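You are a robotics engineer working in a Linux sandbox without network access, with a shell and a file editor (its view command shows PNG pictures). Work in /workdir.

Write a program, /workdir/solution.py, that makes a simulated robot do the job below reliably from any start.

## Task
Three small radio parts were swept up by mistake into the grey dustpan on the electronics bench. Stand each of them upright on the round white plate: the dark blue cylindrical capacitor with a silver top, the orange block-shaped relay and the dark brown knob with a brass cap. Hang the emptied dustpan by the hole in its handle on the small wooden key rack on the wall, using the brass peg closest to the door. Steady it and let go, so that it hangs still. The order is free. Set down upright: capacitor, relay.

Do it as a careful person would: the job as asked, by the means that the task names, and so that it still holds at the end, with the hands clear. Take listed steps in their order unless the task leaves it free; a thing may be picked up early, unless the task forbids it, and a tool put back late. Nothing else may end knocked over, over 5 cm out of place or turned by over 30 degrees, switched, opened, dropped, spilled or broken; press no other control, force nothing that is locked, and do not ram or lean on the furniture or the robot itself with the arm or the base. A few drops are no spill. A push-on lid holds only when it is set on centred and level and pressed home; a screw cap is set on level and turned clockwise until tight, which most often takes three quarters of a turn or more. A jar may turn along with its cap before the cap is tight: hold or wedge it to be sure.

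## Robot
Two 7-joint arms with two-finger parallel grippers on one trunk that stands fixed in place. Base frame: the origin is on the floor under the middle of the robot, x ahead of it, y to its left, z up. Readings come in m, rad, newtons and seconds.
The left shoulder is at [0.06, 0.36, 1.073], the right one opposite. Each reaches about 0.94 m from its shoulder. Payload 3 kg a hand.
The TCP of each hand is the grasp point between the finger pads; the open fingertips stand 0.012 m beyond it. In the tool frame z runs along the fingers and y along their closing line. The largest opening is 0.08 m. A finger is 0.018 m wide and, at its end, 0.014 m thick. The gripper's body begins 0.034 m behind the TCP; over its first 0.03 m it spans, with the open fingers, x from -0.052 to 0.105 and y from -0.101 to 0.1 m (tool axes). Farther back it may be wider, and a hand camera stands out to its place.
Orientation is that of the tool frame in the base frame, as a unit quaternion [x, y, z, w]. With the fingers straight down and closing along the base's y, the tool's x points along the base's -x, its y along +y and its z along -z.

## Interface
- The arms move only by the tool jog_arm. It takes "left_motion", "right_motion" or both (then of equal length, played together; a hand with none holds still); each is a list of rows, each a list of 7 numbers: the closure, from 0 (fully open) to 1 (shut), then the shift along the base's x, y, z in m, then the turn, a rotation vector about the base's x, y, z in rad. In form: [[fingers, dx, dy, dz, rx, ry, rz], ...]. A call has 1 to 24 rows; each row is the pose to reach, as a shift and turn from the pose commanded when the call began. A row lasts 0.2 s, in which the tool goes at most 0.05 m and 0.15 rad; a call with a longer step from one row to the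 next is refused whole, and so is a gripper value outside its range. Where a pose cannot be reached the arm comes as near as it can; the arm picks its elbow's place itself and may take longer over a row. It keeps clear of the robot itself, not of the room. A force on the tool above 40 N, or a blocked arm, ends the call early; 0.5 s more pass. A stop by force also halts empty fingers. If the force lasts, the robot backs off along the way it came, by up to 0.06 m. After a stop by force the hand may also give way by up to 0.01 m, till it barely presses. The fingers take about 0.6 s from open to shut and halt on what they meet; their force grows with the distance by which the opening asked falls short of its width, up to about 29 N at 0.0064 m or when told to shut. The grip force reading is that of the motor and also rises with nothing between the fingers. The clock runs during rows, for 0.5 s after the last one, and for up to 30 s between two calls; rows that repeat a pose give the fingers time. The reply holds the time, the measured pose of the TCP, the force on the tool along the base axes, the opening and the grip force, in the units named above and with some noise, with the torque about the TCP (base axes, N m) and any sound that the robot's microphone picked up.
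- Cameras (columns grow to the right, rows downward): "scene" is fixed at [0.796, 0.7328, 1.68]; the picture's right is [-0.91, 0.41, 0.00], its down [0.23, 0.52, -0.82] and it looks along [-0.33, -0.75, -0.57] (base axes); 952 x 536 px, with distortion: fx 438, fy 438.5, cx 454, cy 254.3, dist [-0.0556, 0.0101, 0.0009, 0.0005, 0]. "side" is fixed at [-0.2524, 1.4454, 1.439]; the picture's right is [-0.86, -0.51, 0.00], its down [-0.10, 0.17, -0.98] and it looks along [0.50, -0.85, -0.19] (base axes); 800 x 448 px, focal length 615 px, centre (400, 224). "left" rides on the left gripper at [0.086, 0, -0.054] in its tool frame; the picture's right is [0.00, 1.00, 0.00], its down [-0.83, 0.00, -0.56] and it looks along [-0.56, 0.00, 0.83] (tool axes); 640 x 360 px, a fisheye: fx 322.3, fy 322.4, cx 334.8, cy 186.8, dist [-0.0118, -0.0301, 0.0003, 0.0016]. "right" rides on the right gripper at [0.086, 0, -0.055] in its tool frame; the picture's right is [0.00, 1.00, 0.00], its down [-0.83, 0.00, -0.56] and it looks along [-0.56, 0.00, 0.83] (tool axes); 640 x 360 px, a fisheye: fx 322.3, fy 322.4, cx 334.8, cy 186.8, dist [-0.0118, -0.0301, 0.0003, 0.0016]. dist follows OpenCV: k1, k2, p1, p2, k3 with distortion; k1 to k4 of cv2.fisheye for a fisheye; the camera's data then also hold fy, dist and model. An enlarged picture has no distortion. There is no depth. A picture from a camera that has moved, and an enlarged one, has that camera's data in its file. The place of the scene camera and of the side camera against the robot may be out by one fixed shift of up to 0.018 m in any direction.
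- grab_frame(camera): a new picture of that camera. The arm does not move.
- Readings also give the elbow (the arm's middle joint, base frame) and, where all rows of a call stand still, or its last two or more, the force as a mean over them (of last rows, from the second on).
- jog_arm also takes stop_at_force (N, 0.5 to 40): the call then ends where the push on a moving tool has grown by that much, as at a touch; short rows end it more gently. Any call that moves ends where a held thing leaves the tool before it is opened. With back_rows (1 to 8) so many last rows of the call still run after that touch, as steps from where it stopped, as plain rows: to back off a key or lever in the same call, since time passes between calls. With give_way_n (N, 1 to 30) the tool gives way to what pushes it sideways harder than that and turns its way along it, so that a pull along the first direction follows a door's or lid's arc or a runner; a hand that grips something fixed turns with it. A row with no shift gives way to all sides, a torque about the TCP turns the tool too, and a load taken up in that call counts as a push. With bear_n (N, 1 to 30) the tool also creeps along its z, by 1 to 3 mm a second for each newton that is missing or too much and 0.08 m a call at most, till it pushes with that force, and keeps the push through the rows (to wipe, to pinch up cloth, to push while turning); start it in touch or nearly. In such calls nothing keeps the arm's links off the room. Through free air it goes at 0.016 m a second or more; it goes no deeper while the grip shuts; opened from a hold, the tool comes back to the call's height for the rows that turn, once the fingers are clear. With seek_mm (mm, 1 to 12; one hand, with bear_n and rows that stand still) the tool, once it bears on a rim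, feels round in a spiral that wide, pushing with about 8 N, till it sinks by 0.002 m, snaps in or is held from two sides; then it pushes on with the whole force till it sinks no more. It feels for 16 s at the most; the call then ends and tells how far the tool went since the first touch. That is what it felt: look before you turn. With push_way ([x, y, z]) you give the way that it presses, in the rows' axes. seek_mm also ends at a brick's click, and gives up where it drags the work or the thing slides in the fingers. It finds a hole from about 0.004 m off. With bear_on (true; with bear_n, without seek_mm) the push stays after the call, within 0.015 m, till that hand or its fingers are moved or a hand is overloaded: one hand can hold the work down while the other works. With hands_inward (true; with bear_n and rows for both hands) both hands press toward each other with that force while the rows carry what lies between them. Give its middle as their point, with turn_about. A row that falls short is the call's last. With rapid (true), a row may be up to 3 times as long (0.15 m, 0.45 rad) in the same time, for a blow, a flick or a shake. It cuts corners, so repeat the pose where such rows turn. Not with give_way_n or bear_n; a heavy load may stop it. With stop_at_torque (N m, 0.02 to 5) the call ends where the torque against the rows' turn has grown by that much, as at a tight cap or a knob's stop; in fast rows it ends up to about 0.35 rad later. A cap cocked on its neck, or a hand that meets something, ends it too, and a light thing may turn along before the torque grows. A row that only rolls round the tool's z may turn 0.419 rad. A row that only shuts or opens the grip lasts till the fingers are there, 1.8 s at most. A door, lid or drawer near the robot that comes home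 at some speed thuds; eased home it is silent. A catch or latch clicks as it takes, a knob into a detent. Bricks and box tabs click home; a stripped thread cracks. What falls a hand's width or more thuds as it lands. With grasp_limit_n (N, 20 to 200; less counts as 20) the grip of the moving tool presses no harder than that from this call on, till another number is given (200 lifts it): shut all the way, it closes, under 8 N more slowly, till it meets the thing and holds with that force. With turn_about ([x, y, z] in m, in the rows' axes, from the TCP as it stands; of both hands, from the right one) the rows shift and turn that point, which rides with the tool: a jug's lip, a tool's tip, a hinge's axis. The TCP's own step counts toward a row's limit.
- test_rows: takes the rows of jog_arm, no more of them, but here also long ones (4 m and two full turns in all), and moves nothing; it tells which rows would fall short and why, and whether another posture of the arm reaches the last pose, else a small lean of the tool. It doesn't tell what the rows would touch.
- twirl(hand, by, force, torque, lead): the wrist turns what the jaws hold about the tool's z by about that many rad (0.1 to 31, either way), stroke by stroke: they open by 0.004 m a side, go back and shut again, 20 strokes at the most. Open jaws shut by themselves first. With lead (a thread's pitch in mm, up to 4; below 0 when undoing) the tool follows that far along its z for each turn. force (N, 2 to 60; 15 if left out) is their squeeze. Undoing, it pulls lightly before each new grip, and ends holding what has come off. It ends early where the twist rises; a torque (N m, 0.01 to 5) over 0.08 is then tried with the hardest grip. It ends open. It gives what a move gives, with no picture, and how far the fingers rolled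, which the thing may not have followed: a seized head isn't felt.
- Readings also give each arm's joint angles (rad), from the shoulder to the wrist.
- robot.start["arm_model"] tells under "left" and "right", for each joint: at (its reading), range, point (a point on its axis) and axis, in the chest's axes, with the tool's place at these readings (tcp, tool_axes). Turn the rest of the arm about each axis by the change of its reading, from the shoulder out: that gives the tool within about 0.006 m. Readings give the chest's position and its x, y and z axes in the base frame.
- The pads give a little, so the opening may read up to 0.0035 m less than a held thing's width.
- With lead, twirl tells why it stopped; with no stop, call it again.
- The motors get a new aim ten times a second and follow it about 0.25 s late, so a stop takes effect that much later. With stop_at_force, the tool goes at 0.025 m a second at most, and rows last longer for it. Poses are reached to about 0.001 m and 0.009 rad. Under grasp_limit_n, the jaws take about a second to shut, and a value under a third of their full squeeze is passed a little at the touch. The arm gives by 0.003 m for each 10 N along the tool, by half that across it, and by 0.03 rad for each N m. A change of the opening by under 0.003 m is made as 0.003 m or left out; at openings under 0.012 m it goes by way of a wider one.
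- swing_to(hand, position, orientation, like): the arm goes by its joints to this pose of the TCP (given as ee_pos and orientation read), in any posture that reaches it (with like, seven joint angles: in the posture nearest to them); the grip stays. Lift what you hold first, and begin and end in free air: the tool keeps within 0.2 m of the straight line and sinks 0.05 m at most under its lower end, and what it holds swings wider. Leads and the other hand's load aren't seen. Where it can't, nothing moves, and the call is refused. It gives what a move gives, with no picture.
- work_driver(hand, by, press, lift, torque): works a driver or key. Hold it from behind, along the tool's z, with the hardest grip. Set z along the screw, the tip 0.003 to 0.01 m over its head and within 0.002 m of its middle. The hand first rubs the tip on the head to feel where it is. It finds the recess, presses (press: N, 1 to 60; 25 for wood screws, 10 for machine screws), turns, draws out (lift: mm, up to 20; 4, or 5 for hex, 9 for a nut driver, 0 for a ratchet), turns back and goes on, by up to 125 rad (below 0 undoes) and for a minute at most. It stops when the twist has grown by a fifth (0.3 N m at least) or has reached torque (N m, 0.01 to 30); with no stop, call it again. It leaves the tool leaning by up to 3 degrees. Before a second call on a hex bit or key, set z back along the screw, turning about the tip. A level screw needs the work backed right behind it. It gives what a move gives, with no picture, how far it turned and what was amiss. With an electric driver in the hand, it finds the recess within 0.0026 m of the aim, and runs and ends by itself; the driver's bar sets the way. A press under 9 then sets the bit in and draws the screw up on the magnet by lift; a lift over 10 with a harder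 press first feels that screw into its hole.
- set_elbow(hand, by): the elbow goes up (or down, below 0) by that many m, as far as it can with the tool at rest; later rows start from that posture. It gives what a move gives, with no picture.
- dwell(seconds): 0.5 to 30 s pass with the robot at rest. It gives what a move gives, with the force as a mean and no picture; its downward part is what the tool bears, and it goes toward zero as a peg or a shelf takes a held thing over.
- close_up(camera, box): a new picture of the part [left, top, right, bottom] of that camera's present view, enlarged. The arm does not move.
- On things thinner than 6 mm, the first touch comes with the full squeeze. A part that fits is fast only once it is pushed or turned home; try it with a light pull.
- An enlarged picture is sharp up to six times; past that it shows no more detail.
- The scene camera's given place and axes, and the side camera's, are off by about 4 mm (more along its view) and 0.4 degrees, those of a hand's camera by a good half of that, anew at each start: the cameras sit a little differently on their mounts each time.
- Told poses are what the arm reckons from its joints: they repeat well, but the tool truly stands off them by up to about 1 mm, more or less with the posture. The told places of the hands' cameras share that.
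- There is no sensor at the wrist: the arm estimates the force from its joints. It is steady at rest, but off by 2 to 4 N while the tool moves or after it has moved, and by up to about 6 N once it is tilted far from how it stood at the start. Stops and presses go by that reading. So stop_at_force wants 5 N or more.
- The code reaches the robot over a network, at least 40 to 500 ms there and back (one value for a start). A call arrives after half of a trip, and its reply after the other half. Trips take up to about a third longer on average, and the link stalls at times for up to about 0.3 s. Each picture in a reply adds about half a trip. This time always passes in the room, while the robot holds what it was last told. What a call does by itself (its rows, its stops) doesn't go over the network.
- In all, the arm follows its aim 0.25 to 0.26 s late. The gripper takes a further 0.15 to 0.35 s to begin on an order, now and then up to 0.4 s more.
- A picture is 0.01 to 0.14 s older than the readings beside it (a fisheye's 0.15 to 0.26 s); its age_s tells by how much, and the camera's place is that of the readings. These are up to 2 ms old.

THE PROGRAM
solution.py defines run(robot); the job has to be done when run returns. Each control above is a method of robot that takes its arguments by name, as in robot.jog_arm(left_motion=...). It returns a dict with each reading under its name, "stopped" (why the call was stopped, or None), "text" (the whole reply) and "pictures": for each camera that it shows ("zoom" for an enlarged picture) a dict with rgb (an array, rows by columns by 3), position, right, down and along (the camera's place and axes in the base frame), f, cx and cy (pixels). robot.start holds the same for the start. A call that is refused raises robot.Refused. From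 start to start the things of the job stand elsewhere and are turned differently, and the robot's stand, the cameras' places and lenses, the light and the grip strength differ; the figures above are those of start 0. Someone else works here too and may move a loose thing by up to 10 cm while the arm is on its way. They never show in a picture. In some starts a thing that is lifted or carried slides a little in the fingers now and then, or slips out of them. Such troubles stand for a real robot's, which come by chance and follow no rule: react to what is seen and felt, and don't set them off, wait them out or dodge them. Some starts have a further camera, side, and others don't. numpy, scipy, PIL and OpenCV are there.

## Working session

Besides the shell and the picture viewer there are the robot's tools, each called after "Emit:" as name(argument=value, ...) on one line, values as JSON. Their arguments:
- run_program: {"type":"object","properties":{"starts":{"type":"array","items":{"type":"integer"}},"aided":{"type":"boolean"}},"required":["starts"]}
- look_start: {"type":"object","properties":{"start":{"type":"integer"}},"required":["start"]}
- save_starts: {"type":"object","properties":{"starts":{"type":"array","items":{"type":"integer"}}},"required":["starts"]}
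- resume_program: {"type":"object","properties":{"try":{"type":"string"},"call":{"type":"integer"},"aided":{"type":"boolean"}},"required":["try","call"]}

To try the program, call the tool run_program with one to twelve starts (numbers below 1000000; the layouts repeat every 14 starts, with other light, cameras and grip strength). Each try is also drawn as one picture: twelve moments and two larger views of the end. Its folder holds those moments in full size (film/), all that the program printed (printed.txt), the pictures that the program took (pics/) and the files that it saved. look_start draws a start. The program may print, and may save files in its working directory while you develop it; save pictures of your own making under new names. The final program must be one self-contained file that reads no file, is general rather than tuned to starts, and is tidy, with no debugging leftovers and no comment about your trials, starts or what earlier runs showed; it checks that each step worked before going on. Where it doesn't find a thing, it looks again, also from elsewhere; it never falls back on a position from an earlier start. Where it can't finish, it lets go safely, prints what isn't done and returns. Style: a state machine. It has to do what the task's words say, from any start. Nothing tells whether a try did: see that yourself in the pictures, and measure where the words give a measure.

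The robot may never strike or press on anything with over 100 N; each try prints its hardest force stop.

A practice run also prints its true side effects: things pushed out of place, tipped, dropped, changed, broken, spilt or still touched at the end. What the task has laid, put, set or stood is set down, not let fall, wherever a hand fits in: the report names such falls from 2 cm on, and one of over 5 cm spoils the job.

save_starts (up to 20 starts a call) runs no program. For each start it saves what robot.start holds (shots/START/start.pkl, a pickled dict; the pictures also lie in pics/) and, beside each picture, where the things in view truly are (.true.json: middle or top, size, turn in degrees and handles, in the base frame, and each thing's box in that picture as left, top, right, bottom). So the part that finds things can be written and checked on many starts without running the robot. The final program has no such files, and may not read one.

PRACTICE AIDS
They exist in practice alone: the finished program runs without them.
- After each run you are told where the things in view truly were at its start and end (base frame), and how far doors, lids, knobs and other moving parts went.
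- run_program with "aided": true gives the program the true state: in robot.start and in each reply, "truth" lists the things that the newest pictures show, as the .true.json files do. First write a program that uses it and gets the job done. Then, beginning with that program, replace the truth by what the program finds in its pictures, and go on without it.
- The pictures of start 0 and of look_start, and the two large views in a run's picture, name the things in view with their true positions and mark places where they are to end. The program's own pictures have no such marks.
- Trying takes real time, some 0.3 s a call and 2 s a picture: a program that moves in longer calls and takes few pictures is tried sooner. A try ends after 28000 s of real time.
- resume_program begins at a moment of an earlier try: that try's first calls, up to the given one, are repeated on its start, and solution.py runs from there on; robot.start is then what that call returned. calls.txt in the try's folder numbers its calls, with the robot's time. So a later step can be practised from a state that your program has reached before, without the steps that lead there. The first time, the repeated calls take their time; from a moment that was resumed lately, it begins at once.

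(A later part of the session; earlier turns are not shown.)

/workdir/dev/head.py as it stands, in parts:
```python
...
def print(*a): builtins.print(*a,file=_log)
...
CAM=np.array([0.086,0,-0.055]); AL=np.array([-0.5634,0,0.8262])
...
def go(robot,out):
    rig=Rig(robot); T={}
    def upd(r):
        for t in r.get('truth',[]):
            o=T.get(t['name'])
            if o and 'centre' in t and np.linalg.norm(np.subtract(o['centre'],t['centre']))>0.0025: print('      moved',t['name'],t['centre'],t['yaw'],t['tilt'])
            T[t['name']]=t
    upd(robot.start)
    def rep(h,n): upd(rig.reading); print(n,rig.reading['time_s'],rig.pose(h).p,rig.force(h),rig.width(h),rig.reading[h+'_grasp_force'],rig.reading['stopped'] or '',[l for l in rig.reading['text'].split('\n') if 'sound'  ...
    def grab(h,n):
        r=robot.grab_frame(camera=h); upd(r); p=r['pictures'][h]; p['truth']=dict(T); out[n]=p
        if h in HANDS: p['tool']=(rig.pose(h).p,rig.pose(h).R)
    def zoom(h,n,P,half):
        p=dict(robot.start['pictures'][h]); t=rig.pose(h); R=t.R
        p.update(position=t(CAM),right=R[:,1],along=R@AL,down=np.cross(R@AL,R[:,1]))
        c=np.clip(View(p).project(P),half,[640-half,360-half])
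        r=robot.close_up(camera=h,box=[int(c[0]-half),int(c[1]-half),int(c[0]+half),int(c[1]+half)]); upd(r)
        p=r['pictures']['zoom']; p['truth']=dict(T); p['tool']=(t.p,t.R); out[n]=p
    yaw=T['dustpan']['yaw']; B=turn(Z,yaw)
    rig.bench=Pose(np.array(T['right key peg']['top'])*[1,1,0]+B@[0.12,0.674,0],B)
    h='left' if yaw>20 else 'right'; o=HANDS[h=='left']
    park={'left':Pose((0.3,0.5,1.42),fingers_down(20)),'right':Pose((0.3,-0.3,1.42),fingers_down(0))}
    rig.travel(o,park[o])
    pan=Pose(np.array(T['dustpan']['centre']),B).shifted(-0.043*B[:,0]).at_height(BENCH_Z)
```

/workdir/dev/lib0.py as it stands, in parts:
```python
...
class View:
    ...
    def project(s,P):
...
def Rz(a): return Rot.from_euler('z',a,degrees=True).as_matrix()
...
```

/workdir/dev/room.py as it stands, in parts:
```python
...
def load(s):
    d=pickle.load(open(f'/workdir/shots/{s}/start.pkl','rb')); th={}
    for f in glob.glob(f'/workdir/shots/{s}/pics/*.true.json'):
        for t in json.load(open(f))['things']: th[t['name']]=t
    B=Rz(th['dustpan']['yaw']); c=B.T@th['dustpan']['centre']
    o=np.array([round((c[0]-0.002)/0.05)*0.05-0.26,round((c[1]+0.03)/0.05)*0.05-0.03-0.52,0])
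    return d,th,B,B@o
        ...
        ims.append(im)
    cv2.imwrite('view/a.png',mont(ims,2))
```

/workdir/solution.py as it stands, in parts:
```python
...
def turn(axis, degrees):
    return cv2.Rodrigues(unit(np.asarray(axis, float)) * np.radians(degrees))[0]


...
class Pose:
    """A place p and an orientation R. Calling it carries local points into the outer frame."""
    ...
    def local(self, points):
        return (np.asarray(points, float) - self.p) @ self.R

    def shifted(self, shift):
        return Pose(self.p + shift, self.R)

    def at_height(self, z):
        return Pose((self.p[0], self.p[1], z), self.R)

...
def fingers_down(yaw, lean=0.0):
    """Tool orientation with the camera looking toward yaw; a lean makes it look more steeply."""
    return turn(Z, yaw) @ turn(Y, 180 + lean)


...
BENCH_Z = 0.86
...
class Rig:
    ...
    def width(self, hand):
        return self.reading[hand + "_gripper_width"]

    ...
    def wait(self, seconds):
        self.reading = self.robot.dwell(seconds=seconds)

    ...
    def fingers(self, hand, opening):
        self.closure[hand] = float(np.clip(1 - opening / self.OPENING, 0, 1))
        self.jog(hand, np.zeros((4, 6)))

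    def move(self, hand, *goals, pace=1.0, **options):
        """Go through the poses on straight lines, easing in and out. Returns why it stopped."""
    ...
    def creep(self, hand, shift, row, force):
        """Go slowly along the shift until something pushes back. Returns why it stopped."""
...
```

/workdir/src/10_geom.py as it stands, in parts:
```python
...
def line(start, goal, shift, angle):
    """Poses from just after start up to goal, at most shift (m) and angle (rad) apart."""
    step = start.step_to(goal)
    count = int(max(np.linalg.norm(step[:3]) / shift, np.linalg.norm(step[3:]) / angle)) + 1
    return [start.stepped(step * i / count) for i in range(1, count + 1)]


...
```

```bash
cd /workdir && grep "LEAN\|moved" runs/007_start0/log.txt; python3 - <<'E'
import sys; sys.path.insert(0,'dev')
from lib0 import *
d=pickle.load(open('runs/007_start0/out.pkl','rb')); ims=[]
for k in (0,1):
    v=View(d[f'hand{k}']); p,R=d[f'hand{k}']['tool']
    a,b=np.meshgrid(np.arange(-0.16,0.16,0.0005),np.arange(-0.22,0.03,0.0005))
    P=p+a[...,None]*R[:,1-k]+b[...,None]*R[:,2]; m=v.project(P).astype(np.float32)
    im=np.ascontiguousarray(cv2.remap(v.rgb,m[...,0],m[...,1],1)[...,::-1]); o=im.copy()
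    for x in range(0,640,40): cv2.line(o,(x,0),(x,500),(0,255,0),1); cv2.putText(im,str(x//2-160),(x,12),0,0.35,(0,255,255))
    for y in range(0,500,40): cv2.line(o,(0,y),(640,y),(0,255,0),1); cv2.putText(im,str(y//2-220),(0,y),0,0.35,(0,255,255))
    ims.append(cv2.addWeighted(im,.75,o,.25,0))
cv2.imwrite('view/a.png',np.hstack(ims))
E
```

```text
LEAN 0 0.0122 0.012 [-0.398  0.679  0.211  1.621 -0.175  0.855 -2.908] True
LEAN -20 0.0145 0.0144 [-0.374  0.929  0.23   1.129 -0.133  1.452 -2.951] True
LEAN -25 0.0146 0.0147 [-0.358  1.038  0.236  0.927 -0.134  1.628 -2.965] True
LEAN -30 0.0148 0.0149 [-0.318  1.117  0.183  0.777 -0.096  1.747 -2.981] True
LEAN -40 0.0149 0.015 [-0.29   1.162  0.138  0.688 -0.058  1.801 -2.995] True
LEAN 45 0.0148 0.0148 [ 0.182  0.691 -0.492  2.072 -0.356 -0.361 -2.494] True
LEAN 55 0.0579 0.0143 [ 0.379  0.745 -0.705  2.112 -0.244 -0.564 -2.459] False
LEAN 60 0.0881 0.0138 [ 0.304  0.639 -0.555  2.157 -0.002 -0.576 -2.77 ] False
LEAN 70 0.0896 0.0126 [ 0.323  0.639 -0.578  2.161 -0.016 -0.574 -2.749] False
LEAN 80 0.0775 0.0109 [ 0.34   0.679 -0.593  2.143 -0.007 -0.574 -2.726] False
```

View /workdir/view/a.png

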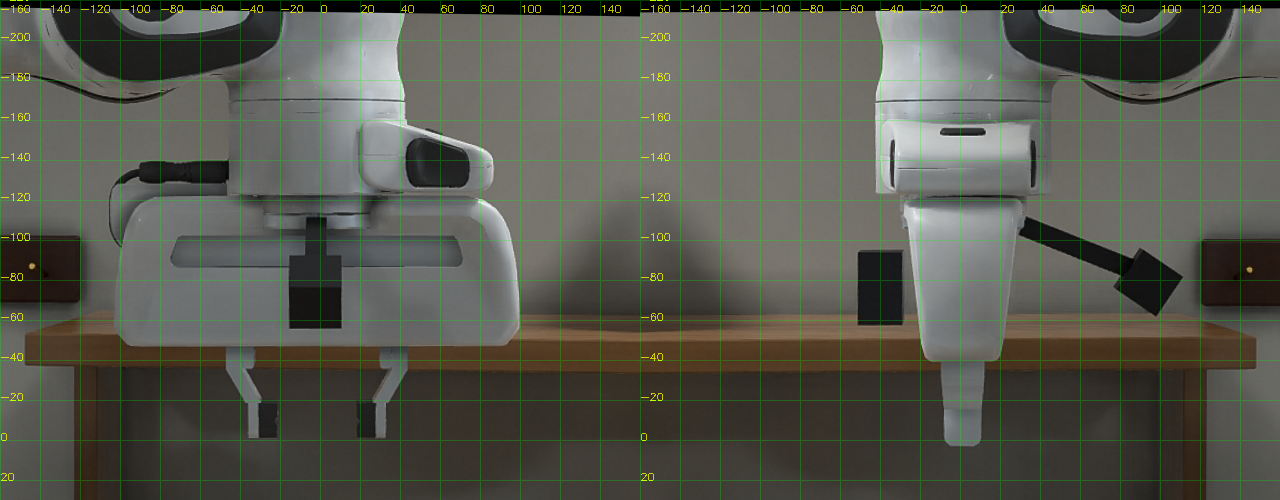

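```bash
cd /workdir && sed -n 48,66p runs/006_start5/calls.txt | tr '\n' ';'; python3 - <<'E'
head=open('dev/head.py').read()
head=head[:head.index("    yaw=T['dustpan']")]
open('dev/exp2.py','w').write(head+'''
    h='right'; rig.closure[h]=0.3
    for lean,x,z in ((12,-0.046,0.047),(12,-0.046,0.051),(12,-0.046,0.054),(12,-0.046,0.044),(5,-0.046,0.051),(-5,-0.046,0.051),(22,-0.046,0.051),(32,-0.046,0.051),(12,-0.038,0.051),(12,-0.056,0.051),(22,-0.036,0.050),(12,-0.025,0.049)):
        grab('scene','x'); B2=turn(Z,T['dustpan']['yaw']); pan=Pose(np.array(T['dustpan']['centre']),B2).shifted(-0.043*B2[:,0]).at_height(BENCH_Z)
        g=pan*Pose((x,0,z),fingers_down(0,lean))
        rig.move(h,g.shifted(0.05*Z)); rig.move(h,g,pace=0.4); rig.fingers(h,0); w=rig.width(h)
        rig.move(h,g.shifted(0.15*Z),pace=0.4); upd(rig.reading); t1=T['dustpan']['tilt']; rig.wait(5); upd(rig.reading)
        print('TRY',lean,x,z,w,rig.reading[h+'_grasp_force'],'tilt',t1,T['dustpan']['tilt'],rig.width(h))
        rig.move(h,g.shifted(0.003*Z),pace=0.3); rig.fingers(h,0.056); rig.move(h,g.shifted(0.05*Z))
''')
E
cat src/10* src/20* src/30* src/40* /tmp/view.py dev/exp2.py > solution.py
```

```text
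48 92.1 s grab_frame;49 92.2 s close_up;50 93.8 s jog_arm;51 93.9 s grab_frame;52 94.0 s close_up;53 97.5 s jog_arm;54 100.7 s jog_arm;55 100.7 s grab_frame;56 100.9 s close_up;57 103.3 s jog_arm;58 103.4 s grab_frame;59 105.4 s jog_arm;60 105.5 s grab_frame;61 108.2 s jog_arm;62 108.2 s grab_frame;63 114.4 s jog_arm;64 119.4 s jog_arm;65 119.5 s grab_frame;66 119.6 s close_up;
```

Emit:
resume_program(try="006_start5", call=55, aided=true)

```text
start 5: the program ran to its end; ended at 358 s after 108 calls; force stops 0; side effects: none; picture: runs/008_start5/film.png
truly, at the start (base frame, m): capacitor middle [0.481, 0.155, 0.876], turned 135.0 degrees; side plate middle [0.634, -0.09, 0.87], turned -134.0 degrees; relay middle [0.565, 0.239, 0.876], turned 135.0 degrees; spare knob middle [0.509, 0.212, 0.872], turned 135.0 degrees; dustpan middle [0.482, 0.157, 0.892], turned 45.0 degrees; right key peg top [0.639, -0.371, 1.333], turned -135.0 degrees
truly, at the end (base frame, m): capacitor middle [0.656, -0.111, 0.879], turned 135.0 degrees; side plate middle [0.634, -0.09, 0.87], turned -134.0 degrees; relay middle [0.598, -0.101, 0.877], turned 135.0 degrees; spare knob middle [0.647, -0.052, 0.874], turned 135.0 degrees; dustpan middle [0.454, 0.125, 0.892], turned 44.0 degrees; right key peg top [0.639, -0.371, 1.333], turned -135.0 degrees; supply switch middle [0.728, 0.17, 0.893], turned to -0.0 degrees (shut 0.0, open 50.0); test fan rotor middle [0.791, 0.128, 1.041], turned to -0.0 degrees (shut 0.0, open 360.0); supply voltage dial middle [0.78, 0.217, 0.915], turned to 0.0 degrees (shut 0.0, open 120.0); bench power supply middle [0.814, 0.097, 0.974], turned -135.0 degrees
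truly, parts that move: test fan rotor turns from 0 (shut) to 360 (open) degrees: -0 at the start, -0 to -0 on the way, -0 at the end; supply switch turns from 0 (shut) to 50 (open) degrees: -0 at the start, -0 to -0 on the way, -0 at the end; supply voltage dial turns from 0 (shut) to 120 (open) degrees: 0 at the start, 0 to 0 on the way, 0 at the end; oscilloscope switch turns from 0 (shut) to 50 (open) degrees: -0 at the start, -0 to -0 on the way, -0 at the end; oscilloscope gain dial turns from 0 (shut) to 120 (open) degrees: 0 at the start, 0 to 0 on the way, 0 at the end; oscilloscope source dial turns from 0 (shut) to 90 (open) degrees: 0 at the start, 0 to 0 on the way, 0 at the end
```

```bash
cd /workdir && grep -h TRY $(ls -d runs/* | tail -1)/log.txt
```

```text
TRY 12 -0.046 0.047 0.022 21.9 tilt 33 34 0.022
TRY 12 -0.046 0.051 0.022 22.4 tilt 35 35 0.022
TRY 12 -0.046 0.054 0.022 22.0 tilt 38 38 0.022
TRY 12 -0.046 0.044 0.022 21.5 tilt 34 34 0.022
TRY 5 -0.046 0.051 0.022 22.1 tilt 35 35 0.022
TRY -5 -0.046 0.051 0.022 21.8 tilt 35 35 0.022
TRY 22 -0.046 0.051 0.022 17.3 tilt 0 0 0.0
TRY 32 -0.046 0.051 0.022 20.9 tilt 29 30 0.022
TRY 12 -0.038 0.051 0.022 21.9 tilt 21 30 0.022
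TRY 12 -0.056 0.051 0.022 21.5 tilt 36 36 0.022
TRY 22 -0.036 0.05 0.022 22.2 tilt 20 31 0.022
TRY 12 -0.025 0.049 0.022 16.6 tilt 0 0 0.0
```

```bash
cd /workdir && cat > dev/col.py <<'E'
import sys,glob; sys.path.insert(0,'/workdir/dev')
from lib0 import *
np.set_printoptions(precision=2,suppress=True,linewidth=200)
def at(v,P,r=2):
    c=np.int32(v.project(P)); 
    if not(r<c[0]<v.rgb.shape[1]-r and r<c[1]<v.rgb.shape[0]-r): return '   -   '
    m=np.median(v.rgb[c[1]-r:c[1]+r+1,c[0]-r:c[0]+r+1].reshape(-1,3),0); return '%3d,%3d,%3d'%tuple(m)
print('pan | lip | wood | plate | shadewood | zoom pan| cap side | knob side| flange | relay side | relay top')
for f in sorted(glob.glob('runs/006_*/out.pkl')):
    d=pickle.load(open(f,'rb')); T=d['survey']['truth']; B=Rz(T['dustpan']['yaw']); c=lambda n:np.array(T[n]['centre']); v=View(d['survey']); z=View(d['surveyz'])
    p=c('dustpan')*[1,1,0]+[0,0,.862]
    print(f[14:16],at(v,p+B@[.09,-.06,0]),'|',at(v,p+B@[.155,-.06,0]),'|',at(v,p+B@[-.1,.06,0]),'|',at(v,c('side plate')),'|',at(v,c('side plate')+B@[0.03,-.13,0]),'|',at(z,p+B@[.09,-.06,0]),'|',at(z,c('capacitor')+B@[-.0095,0,0],1),'|',at(z,c('spare knob')+B@[-.008,0,0.002],1),'|',at(z,c('spare knob')+B@[-.008,0.007,-0.004],1),'|',at(z,c('relay')+B@[-.01,0,0]),'|',at(z,c('relay')+B@[-.005,0,0.011],1), '%.1f'%np.std(z.rgb[330:345,180:200,1]))
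E
python3 dev/col.py
```

```text
pan | lip | wood | plate | shadewood | zoom pan| cap side | knob side| flange | relay side | relay top
1/ 135,130,128 |  53, 51, 50 | 141,107, 70 | 176,169,161 |  64, 47, 25 | 128,124,122 |  18, 17, 18 |  25, 14,  7 |  34, 26, 21 |  59, 32, 12 | 210,167,146 1.6
10 125,116,111 |  48, 44, 42 | 133, 98, 62 | 162,150,139 |  44, 30, 17 | 114,106,101 |  16, 16, 17 |  25, 13,  6 |  27, 18, 14 |  48, 24,  7 | 192,151,130 1.0
12 147,140,134 |  60, 57, 54 | 151,115, 73 | 203,192,180 |  97, 71, 43 | 143,136,129 |  23, 22, 23 |  28, 18, 12 |  38, 28, 23 |  42, 25, 14 | 200,149,119 2.1
13 140,131,122 |  56, 50, 47 | 131, 94, 57 | 189,175,159 |  73, 51, 29 | 138,128,119 |  23, 22, 23 |  59, 44, 32 |  36, 23, 15 |  75, 39, 11 | 200,165,144 2.5
2/ 114,111,106 |  42, 41, 38 | 126, 97, 61 | 145,141,130 |  38, 27, 14 | 122,119,113 |  15, 19, 20 |  70, 61, 52 |  31, 23, 17 |  67, 35, 10 | 186,156,138 2.2
3/ 127,116,108 |  49, 44, 40 | 130, 93, 57 | 153,139,125 |  41, 28, 15 | 139,128,119 |  22, 21, 23 |  41, 25, 14 |  45, 30, 23 |  77, 40, 14 | 225,170,141 1.3
4/ 160,151,146 |  64, 59, 57 | 179,136, 88 | 201,188,174 |  78, 55, 32 | 141,133,128 |  18, 18, 18 |  33, 20, 11 |  43, 33, 25 |  76, 40, 14 | 238,189,165 2.6
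5/ 135,117,106 |  54, 46, 41 | 151,104, 63 | 167,145,125 |  59, 38, 19 | 120,104, 94 |  21, 17, 12 |  43, 32, 27 |  34, 26, 19 |  46, 25, 11 | 167,107, 75 2.4
6/ 154,143,131 |  61, 55, 49 | 179,133, 82 | 206,188,166 |  78, 55, 29 | 152,140,128 |  21, 20, 18 |  37, 22, 10 |  47, 33, 25 |  84, 44, 16 | 242,184,148 1.7
7/ 136,122,110 |  54, 49, 42 | 147,103, 61 | 179,160,141 |  57, 37, 18 | 117,103, 92 |  16, 15, 13 |  27, 12,  6 |  21, 10,  3 |  52, 25,  7 | 190,139,112 2.1
8/ 140,138,131 |  55, 54, 51 | 149,117, 75 | 181,178,164 |  50, 37, 21 | 129,128,121 |  17, 17, 17 |  27, 16, 10 |  40, 33, 29 |  66, 37, 14 | 209,168,140 1.4
9/ 123,123,117 |  48, 48, 45 | 139,110, 70 | 166,165,153 |  57, 44, 25 | 117,118,111 |  13, 14, 14 |  22, 13,  7 |  31, 24, 19 |  52, 29,  8 | 194,161,136 1.3
```

```bash
cd /workdir && python3 - <<'E'
head=open('dev/head.py').read()
open('dev/exp3.py','w').write(head+'''
    rng=np.random.default_rng(int(robot.start['left_ee_pos'][0]*1e4))
    def survey(n):
        R=fingers_down(yaw,20); P=rig.bench((0.16,-0.25,BENCH_Z)); rig.move(h,Pose(rig.bench((0.1,-0.22,0.98)),fingers_down(yaw-45)),Pose(P-R@(CAM+AL*0.38),R)); grab(h,n)
    def views(n,tag):
        c=np.array(T[n]['centre']); onp=rig.bench.local(c)[1]<-0.33
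        for a in ((0,-50,-100) if onp else (0,-70,-140)):
            rig.move(h,Pose(c+0.085*Z,fingers_down(yaw+a))); zoom(h,f'{n}|{tag}|{a}',c,80)
        rig.move(h,Pose(c+0.085*Z,fingers_down(yaw-30)))
    survey('survey0')
    spots=[pan((0.09,0.06,0.003)),pan((0.185,-0.03,0.003)),pan((0.27,0.03,0)),np.array(T['side plate']['centre'])-0.004*Z,pan((0.11,-0.05,0.003))]
    order=rng.permutation(5)
    for k,n in enumerate(('relay','spare knob','capacitor')):
        rig.closure[h]=0; views(n,'up')
        c=np.array(T[n]['centre']); g=Pose((c[0],c[1],0.881),fingers_down(yaw-90*(k==2 or rng.random()<0.5),-22))
        rig.fingers(h,0.045); rig.move(h,g.shifted(0.08*Z)); rig.move(h,g,pace=0.5); rig.fingers(h,0)
        if rig.move(h,g.shifted(0.08*Z),pace=0.5) or rig.width(h)<0.005: rig.move(h,g.shifted(0.08*Z)); grab('scene','x'); rig.closure[h]=0; views(n,'ly'); continue
        s=Pose(spots[order[k]]+0.021*Z,fingers_down(yaw+(rng.uniform(-150,-130) if order[k]==3 else rng.uniform(-25,15)),42))
        if order[k]==3: rig.move(h,Pose(g.p+0.08*Z,fingers_down(yaw-120)))
        rig.move(h,s.shifted(0.08*Z)); rig.move(h,s.shifted(0.02*Z)); rig.creep(h,-0.02*Z,0.003,5); rig.fingers(h,0.05); rig.move(h,s.shifted(0.08*Z)); rig.closure[h]=0
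        rig.move(h,Pose(s.p+0.08*Z,fingers_down(yaw-60))); grab(h,'x'); views(n,'ly'); print(T[n])
    survey('survey1')
''')
E
cat src/10* src/20* src/30* src/40* /tmp/view.py dev/exp3.py > solution.py
```

```text
(no output)
```

Emit:
run_program(starts=[1,2,11,12,19,15], aided=true)

```text
start 1: the program ran to its end; ended at 191 s after 81 calls; force stops 2, the hardest at 76 N; side effects: relay tipped; picture: runs/009_start1/film.png
truly, at the start (base frame, m): capacitor middle [0.481, 0.297, 0.876], turned 135.0 degrees; side plate middle [0.617, 0.074, 0.87], turned -141.0 degrees; relay middle [0.565, 0.381, 0.876], turned 135.0 degrees; spare knob middle [0.509, 0.354, 0.872], turned 135.0 degrees; dustpan middle [0.482, 0.299, 0.892], turned 45.0 degrees; right key peg top [0.639, -0.229, 1.333], turned -135.0 degrees
truly, at the end (base frame, m): capacitor middle [0.478, 0.292, 0.876], turned 135.0 degrees; side plate middle [0.617, 0.074, 0.87], turned -141.0 degrees; relay middle [0.566, 0.311, 0.878], turned -135.0 degrees; spare knob middle [0.45, 0.334, 0.871], turned 135.0 degrees; dustpan middle [0.48, 0.294, 0.892], turned 45.0 degrees; right key peg top [0.639, -0.229, 1.333], turned -135.0 degrees; test fan rotor middle [0.791, 0.27, 1.041], turned to -0.0 degrees (shut 0.0, open 360.0); supply switch middle [0.728, 0.312, 0.893], turned to -0.0 degrees (shut 0.0, open 50.0); supply voltage dial middle [0.78, 0.358, 0.915], turned to 0.0 degrees (shut 0.0, open 120.0); bench power supply middle [0.814, 0.239, 0.974], turned -135.0 degrees
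truly, parts that move: supply switch turns from 0 (shut) to 50 (open) degrees: -0 at the start, -0 to -0 on the way, -0 at the end; test fan rotor turns from 0 (shut) to 360 (open) degrees: -0 at the start, -0 to -0 on the way, -0 at the end; supply voltage dial turns from 0 (shut) to 120 (open) degrees: 0 at the start, 0 to 0 on the way, 0 at the end; oscilloscope switch turns from 0 (shut) to 50 (open) degrees: -0 at the start, -0 to -0 on the way, -0 at the end; oscilloscope gain dial turns from 0 (shut) to 120 (open) degrees: 0 at the start, 0 to 0 on the way, 0 at the end; oscilloscope source dial turns from 0 (shut) to 90 (open) degrees: 0 at the start, 0 to 0 on the way, 0 at the end

start 2: the program ran to its end; ended at 176 s after 87 calls; force stops 4, the hardest at 63 N; side effects: capacitor tipped; relay tipped; relay was dropped, not set down; relay was let fall 6 cm into its place; picture: runs/009_start2/film.png
truly, at the start (base frame, m): capacitor middle [0.516, 0.262, 0.876], turned 135.0 degrees; side plate middle [0.682, 0.01, 0.87], turned -139.0 degrees; relay middle [0.6, 0.345, 0.876], turned 135.0 degrees; spare knob middle [0.544, 0.318, 0.872], turned 135.0 degrees; dustpan middle [0.518, 0.263, 0.892], turned 45.0 degrees; right key peg top [0.675, -0.264, 1.333], turned -135.0 degrees
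truly, at the end (base frame, m): capacitor middle [0.603, 0.277, 0.874], turned -65.0 degrees; side plate middle [0.682, 0.01, 0.87], turned -139.0 degrees; relay middle [0.725, -0.003, 0.876], turned -48.0 degrees; spare knob middle [0.518, 0.325, 0.872], turned 135.0 degrees; dustpan middle [0.5, 0.255, 0.892], turned 46.0 degrees; right key peg top [0.675, -0.264, 1.333], turned -135.0 degrees; test fan rotor middle [0.826, 0.234, 1.041], turned to -0.0 degrees (shut 0.0, open 360.0); supply switch middle [0.763, 0.276, 0.893], turned to -0.0 degrees (shut 0.0, open 50.0); supply voltage dial middle [0.815, 0.323, 0.915], turned to 0.0 degrees (shut 0.0, open 120.0); bench power supply middle [0.85, 0.203, 0.974], turned -135.0 degrees
truly, parts that move: supply switch turns from 0 (shut) to 50 (open) degrees: -0 at the start, -0 to -0 on the way, -0 at the end; test fan rotor turns from 0 (shut) to 360 (open) degrees: -0 at the start, -0 to -0 on the way, -0 at the end; supply voltage dial turns from 0 (shut) to 120 (open) degrees: 0 at the start, 0 to 0 on the way, 0 at the end; oscilloscope switch turns from 0 (shut) to 50 (open) degrees: -0 at the start, -0 to -0 on the way, -0 at the end; oscilloscope gain dial turns from 0 (shut) to 120 (open) degrees: 0 at the start, 0 to 0 on the way, 0 at the end; oscilloscope source dial turns from 0 (shut) to 90 (open) degrees: 0 at the start, 0 to 0 on the way, 0 at the end

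start 11: the program ran to its end; ended at 149 s after 75 calls; force stops 2, the hardest at 66 N; side effects: relay was let fall 3 cm into its place; picture: runs/009_start11/film.png
truly, at the start (base frame, m): capacitor middle [0.445, 0.262, 0.876], turned 135.0 degrees; side plate middle [0.578, 0.05, 0.87], turned -133.0 degrees; relay middle [0.529, 0.345, 0.876], turned 135.0 degrees; spare knob middle [0.474, 0.318, 0.872], turned 135.0 degrees; dustpan middle [0.447, 0.263, 0.892], turned 45.0 degrees; right key peg top [0.604, -0.264, 1.333], turned -135.0 degrees
truly, at the end (base frame, m): capacitor middle [0.444, 0.254, 0.876], turned 134.0 degrees; side plate middle [0.578, 0.05, 0.87], turned -133.0 degrees; relay middle [0.534, 0.329, 0.875], turned 134.0 degrees; spare knob middle [0.507, 0.243, 0.872], turned 140.0 degrees; dustpan middle [0.445, 0.255, 0.892], turned 44.0 degrees; right key peg top [0.604, -0.264, 1.333], turned -135.0 degrees; test fan rotor middle [0.756, 0.234, 1.041], turned to -0.0 degrees (shut 0.0, open 360.0); supply switch middle [0.692, 0.277, 0.893], turned to -0.0 degrees (shut 0.0, open 50.0); supply voltage dial middle [0.745, 0.323, 0.915], turned to 0.0 degrees (shut 0.0, open 120.0); bench power supply middle [0.779, 0.203, 0.974], turned -135.0 degrees
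truly, parts that move: supply switch turns from 0 (shut) to 50 (open) degrees: -0 at the start, -0 to -0 on the way, -0 at the end; test fan rotor turns from 0 (shut) to 360 (open) degrees: -0 at the start, -0 to -0 on the way, -0 at the end; supply voltage dial turns from 0 (shut) to 120 (open) degrees: 0 at the start, 0 to 0 on the way, 0 at the end; oscilloscope switch turns from 0 (shut) to 50 (open) degrees: -0 at the start, -0 to -0 on the way, -0 at the end; oscilloscope gain dial turns from 0 (shut) to 120 (open) degrees: 0 at the start, 0 to 0 on the way, 0 at the end; oscilloscope source dial turns from 0 (shut) to 90 (open) degrees: 0 at the start, 0 to 0 on the way, 0 at the end

start 12: the program ran to its end; ended at 199 s after 86 calls; force stops 2, the hardest at 70 N; side effects: capacitor tipped; relay tipped; picture: runs/009_start12/film.png
truly, at the start (base frame, m): capacitor middle [0.445, 0.332, 0.876], turned 135.0 degrees; side plate middle [0.598, 0.134, 0.87], turned -40.0 degrees; relay middle [0.529, 0.416, 0.876], turned 135.0 degrees; spare knob middle [0.474, 0.389, 0.872], turned 135.0 degrees; dustpan middle [0.447, 0.334, 0.892], turned 45.0 degrees; right key peg top [0.604, -0.194, 1.333], turned -135.0 degrees
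truly, at the end (base frame, m): capacitor middle [0.587, 0.515, 0.87], turned -38.0 degrees; side plate middle [0.598, 0.134, 0.87], turned -40.0 degrees; relay middle [0.519, 0.315, 0.874], turned 113.0 degrees; spare knob middle [0.445, 0.355, 0.872], turned 161.0 degrees; dustpan middle [0.449, 0.325, 0.892], turned 44.0 degrees; right key peg top [0.604, -0.194, 1.333], turned -135.0 degrees; test fan rotor middle [0.756, 0.305, 1.041], turned to -0.0 degrees (shut 0.0, open 360.0); supply switch middle [0.692, 0.347, 0.893], turned to -0.0 degrees (shut 0.0, open 50.0); supply voltage dial middle [0.745, 0.394, 0.915], turned to 0.0 degrees (shut 0.0, open 120.0); bench power supply middle [0.779, 0.274, 0.974], turned -135.0 degrees
truly, parts that move: supply switch turns from 0 (shut) to 50 (open) degrees: -0 at the start, -0 to -0 on the way, -0 at the end; test fan rotor turns from 0 (shut) to 360 (open) degrees: -0 at the start, -0 to -0 on the way, -0 at the end; supply voltage dial turns from 0 (shut) to 120 (open) degrees: 0 at the start, 0 to 0 on the way, 0 at the end; oscilloscope switch turns from 0 (shut) to 50 (open) degrees: -0 at the start, -0 to -0 on the way, -0 at the end; oscilloscope gain dial turns from 0 (shut) to 120 (open) degrees: 0 at the start, 0 to 0 on the way, 0 at the end; oscilloscope source dial turns from 0 (shut) to 90 (open) degrees: 0 at the start, 0 to 0 on the way, 0 at the end

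start 19: the program ran to its end; ended at 171 s after 82 calls; force stops 2, the hardest at 80 N; side effects: capacitor tipped; capacitor was let fall 3 cm into its place; picture: runs/009_start19/film.png
truly, at the start (base frame, m): capacitor middle [0.481, 0.155, 0.876], turned 135.0 degrees; side plate middle [0.634, -0.09, 0.87], turned -134.0 degrees; relay middle [0.565, 0.239, 0.876], turned 135.0 degrees; spare knob middle [0.509, 0.212, 0.872], turned 135.0 degrees; dustpan middle [0.482, 0.157, 0.892], turned 45.0 degrees; right key peg top [0.639, -0.371, 1.333], turned -135.0 degrees
truly, at the end (base frame, m): capacitor middle [0.63, -0.086, 0.876], turned 169.0 degrees; side plate middle [0.634, -0.09, 0.87], turned -134.0 degrees; relay middle [0.529, 0.274, 0.875], turned 140.0 degrees; spare knob middle [0.479, 0.275, 0.872], turned 136.0 degrees; dustpan middle [0.46, 0.183, 0.892], turned 50.0 degrees; right key peg top [0.639, -0.371, 1.333], turned -135.0 degrees; test fan rotor middle [0.791, 0.128, 1.041], turned to -0.0 degrees (shut 0.0, open 360.0); supply switch middle [0.728, 0.17, 0.893], turned to -0.0 degrees (shut 0.0, open 50.0); supply voltage dial middle [0.78, 0.217, 0.915], turned to 0.0 degrees (shut 0.0, open 120.0); bench power supply middle [0.814, 0.097, 0.974], turned -135.0 degrees
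truly, parts that move: supply switch turns from 0 (shut) to 50 (open) degrees: -0 at the start, -0 to -0 on the way, -0 at the end; test fan rotor turns from 0 (shut) to 360 (open) degrees: -0 at the start, -0 to -0 on the way, -0 at the end; supply voltage dial turns from 0 (shut) to 120 (open) degrees: 0 at the start, 0 to 0 on the way, 0 at the end; oscilloscope switch turns from 0 (shut) to 50 (open) degrees: -0 at the start, -0 to -0 on the way, -0 at the end; oscilloscope gain dial turns from 0 (shut) to 120 (open) degrees: 0 at the start, 0 to 0 on the way, 0 at the end; oscilloscope source dial turns from 0 (shut) to 90 (open) degrees: 0 at the start, 0 to 0 on the way, 0 at the end; electronics bench right cable door turns from 0 (shut) to 100 (open) degrees: 0 at the start, 0 to 0 on the way, 0 at the end

start 15: the program ran to its end; ended at 190 s after 85 calls; force stops 2, the hardest at 71 N; side effects: capacitor tipped; relay tipped; picture: runs/009_start15/film.png
truly, at the start (base frame, m): capacitor middle [0.481, 0.297, 0.876], turned 135.0 degrees; side plate middle [0.617, 0.074, 0.87], turned -141.0 degrees; relay middle [0.565, 0.381, 0.876], turned 135.0 degrees; spare knob middle [0.509, 0.354, 0.872], turned 135.0 degrees; dustpan middle [0.482, 0.299, 0.892], turned 45.0 degrees; right key peg top [0.639, -0.229, 1.333], turned -135.0 degrees
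truly, at the end (base frame, m): capacitor middle [0.622, 0.478, 0.87], turned -70.0 degrees; side plate middle [0.617, 0.074, 0.87], turned -141.0 degrees; relay middle [0.576, 0.334, 0.878], turned -135.0 degrees; spare knob middle [0.525, 0.252, 0.871], turned 142.0 degrees; dustpan middle [0.471, 0.292, 0.892], turned 45.0 degrees; right key peg top [0.639, -0.229, 1.333], turned -135.0 degrees; test fan rotor middle [0.791, 0.27, 1.041], turned to -0.0 degrees (shut 0.0, open 360.0); supply switch middle [0.728, 0.312, 0.893], turned to -0.0 degrees (shut 0.0, open 50.0); supply voltage dial middle [0.78, 0.358, 0.915], turned to 0.0 degrees (shut 0.0, open 120.0); bench power supply middle [0.814, 0.239, 0.974], turned -135.0 degrees
truly, parts that move: supply switch turns from 0 (shut) to 50 (open) degrees: -0 at the start, -0 to -0 on the way, -0 at the end; test fan rotor turns from 0 (shut) to 360 (open) degrees: -0 at the start, -0 to -0 on the way, -0 at the end; supply voltage dial turns from 0 (shut) to 120 (open) degrees: 0 at the start, 0 to 0 on the way, 0 at the end; oscilloscope switch turns from 0 (shut) to 50 (open) degrees: -0 at the start, -0 to -0 on the way, -0 at the end; oscilloscope gain dial turns from 0 (shut) to 120 (open) degrees: 0 at the start, 0 to 0 on the way, 0 at the end; oscilloscope source dial turns from 0 (shut) to 90 (open) degrees: 0 at the start, 0 to 0 on the way, 0 at the end
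```

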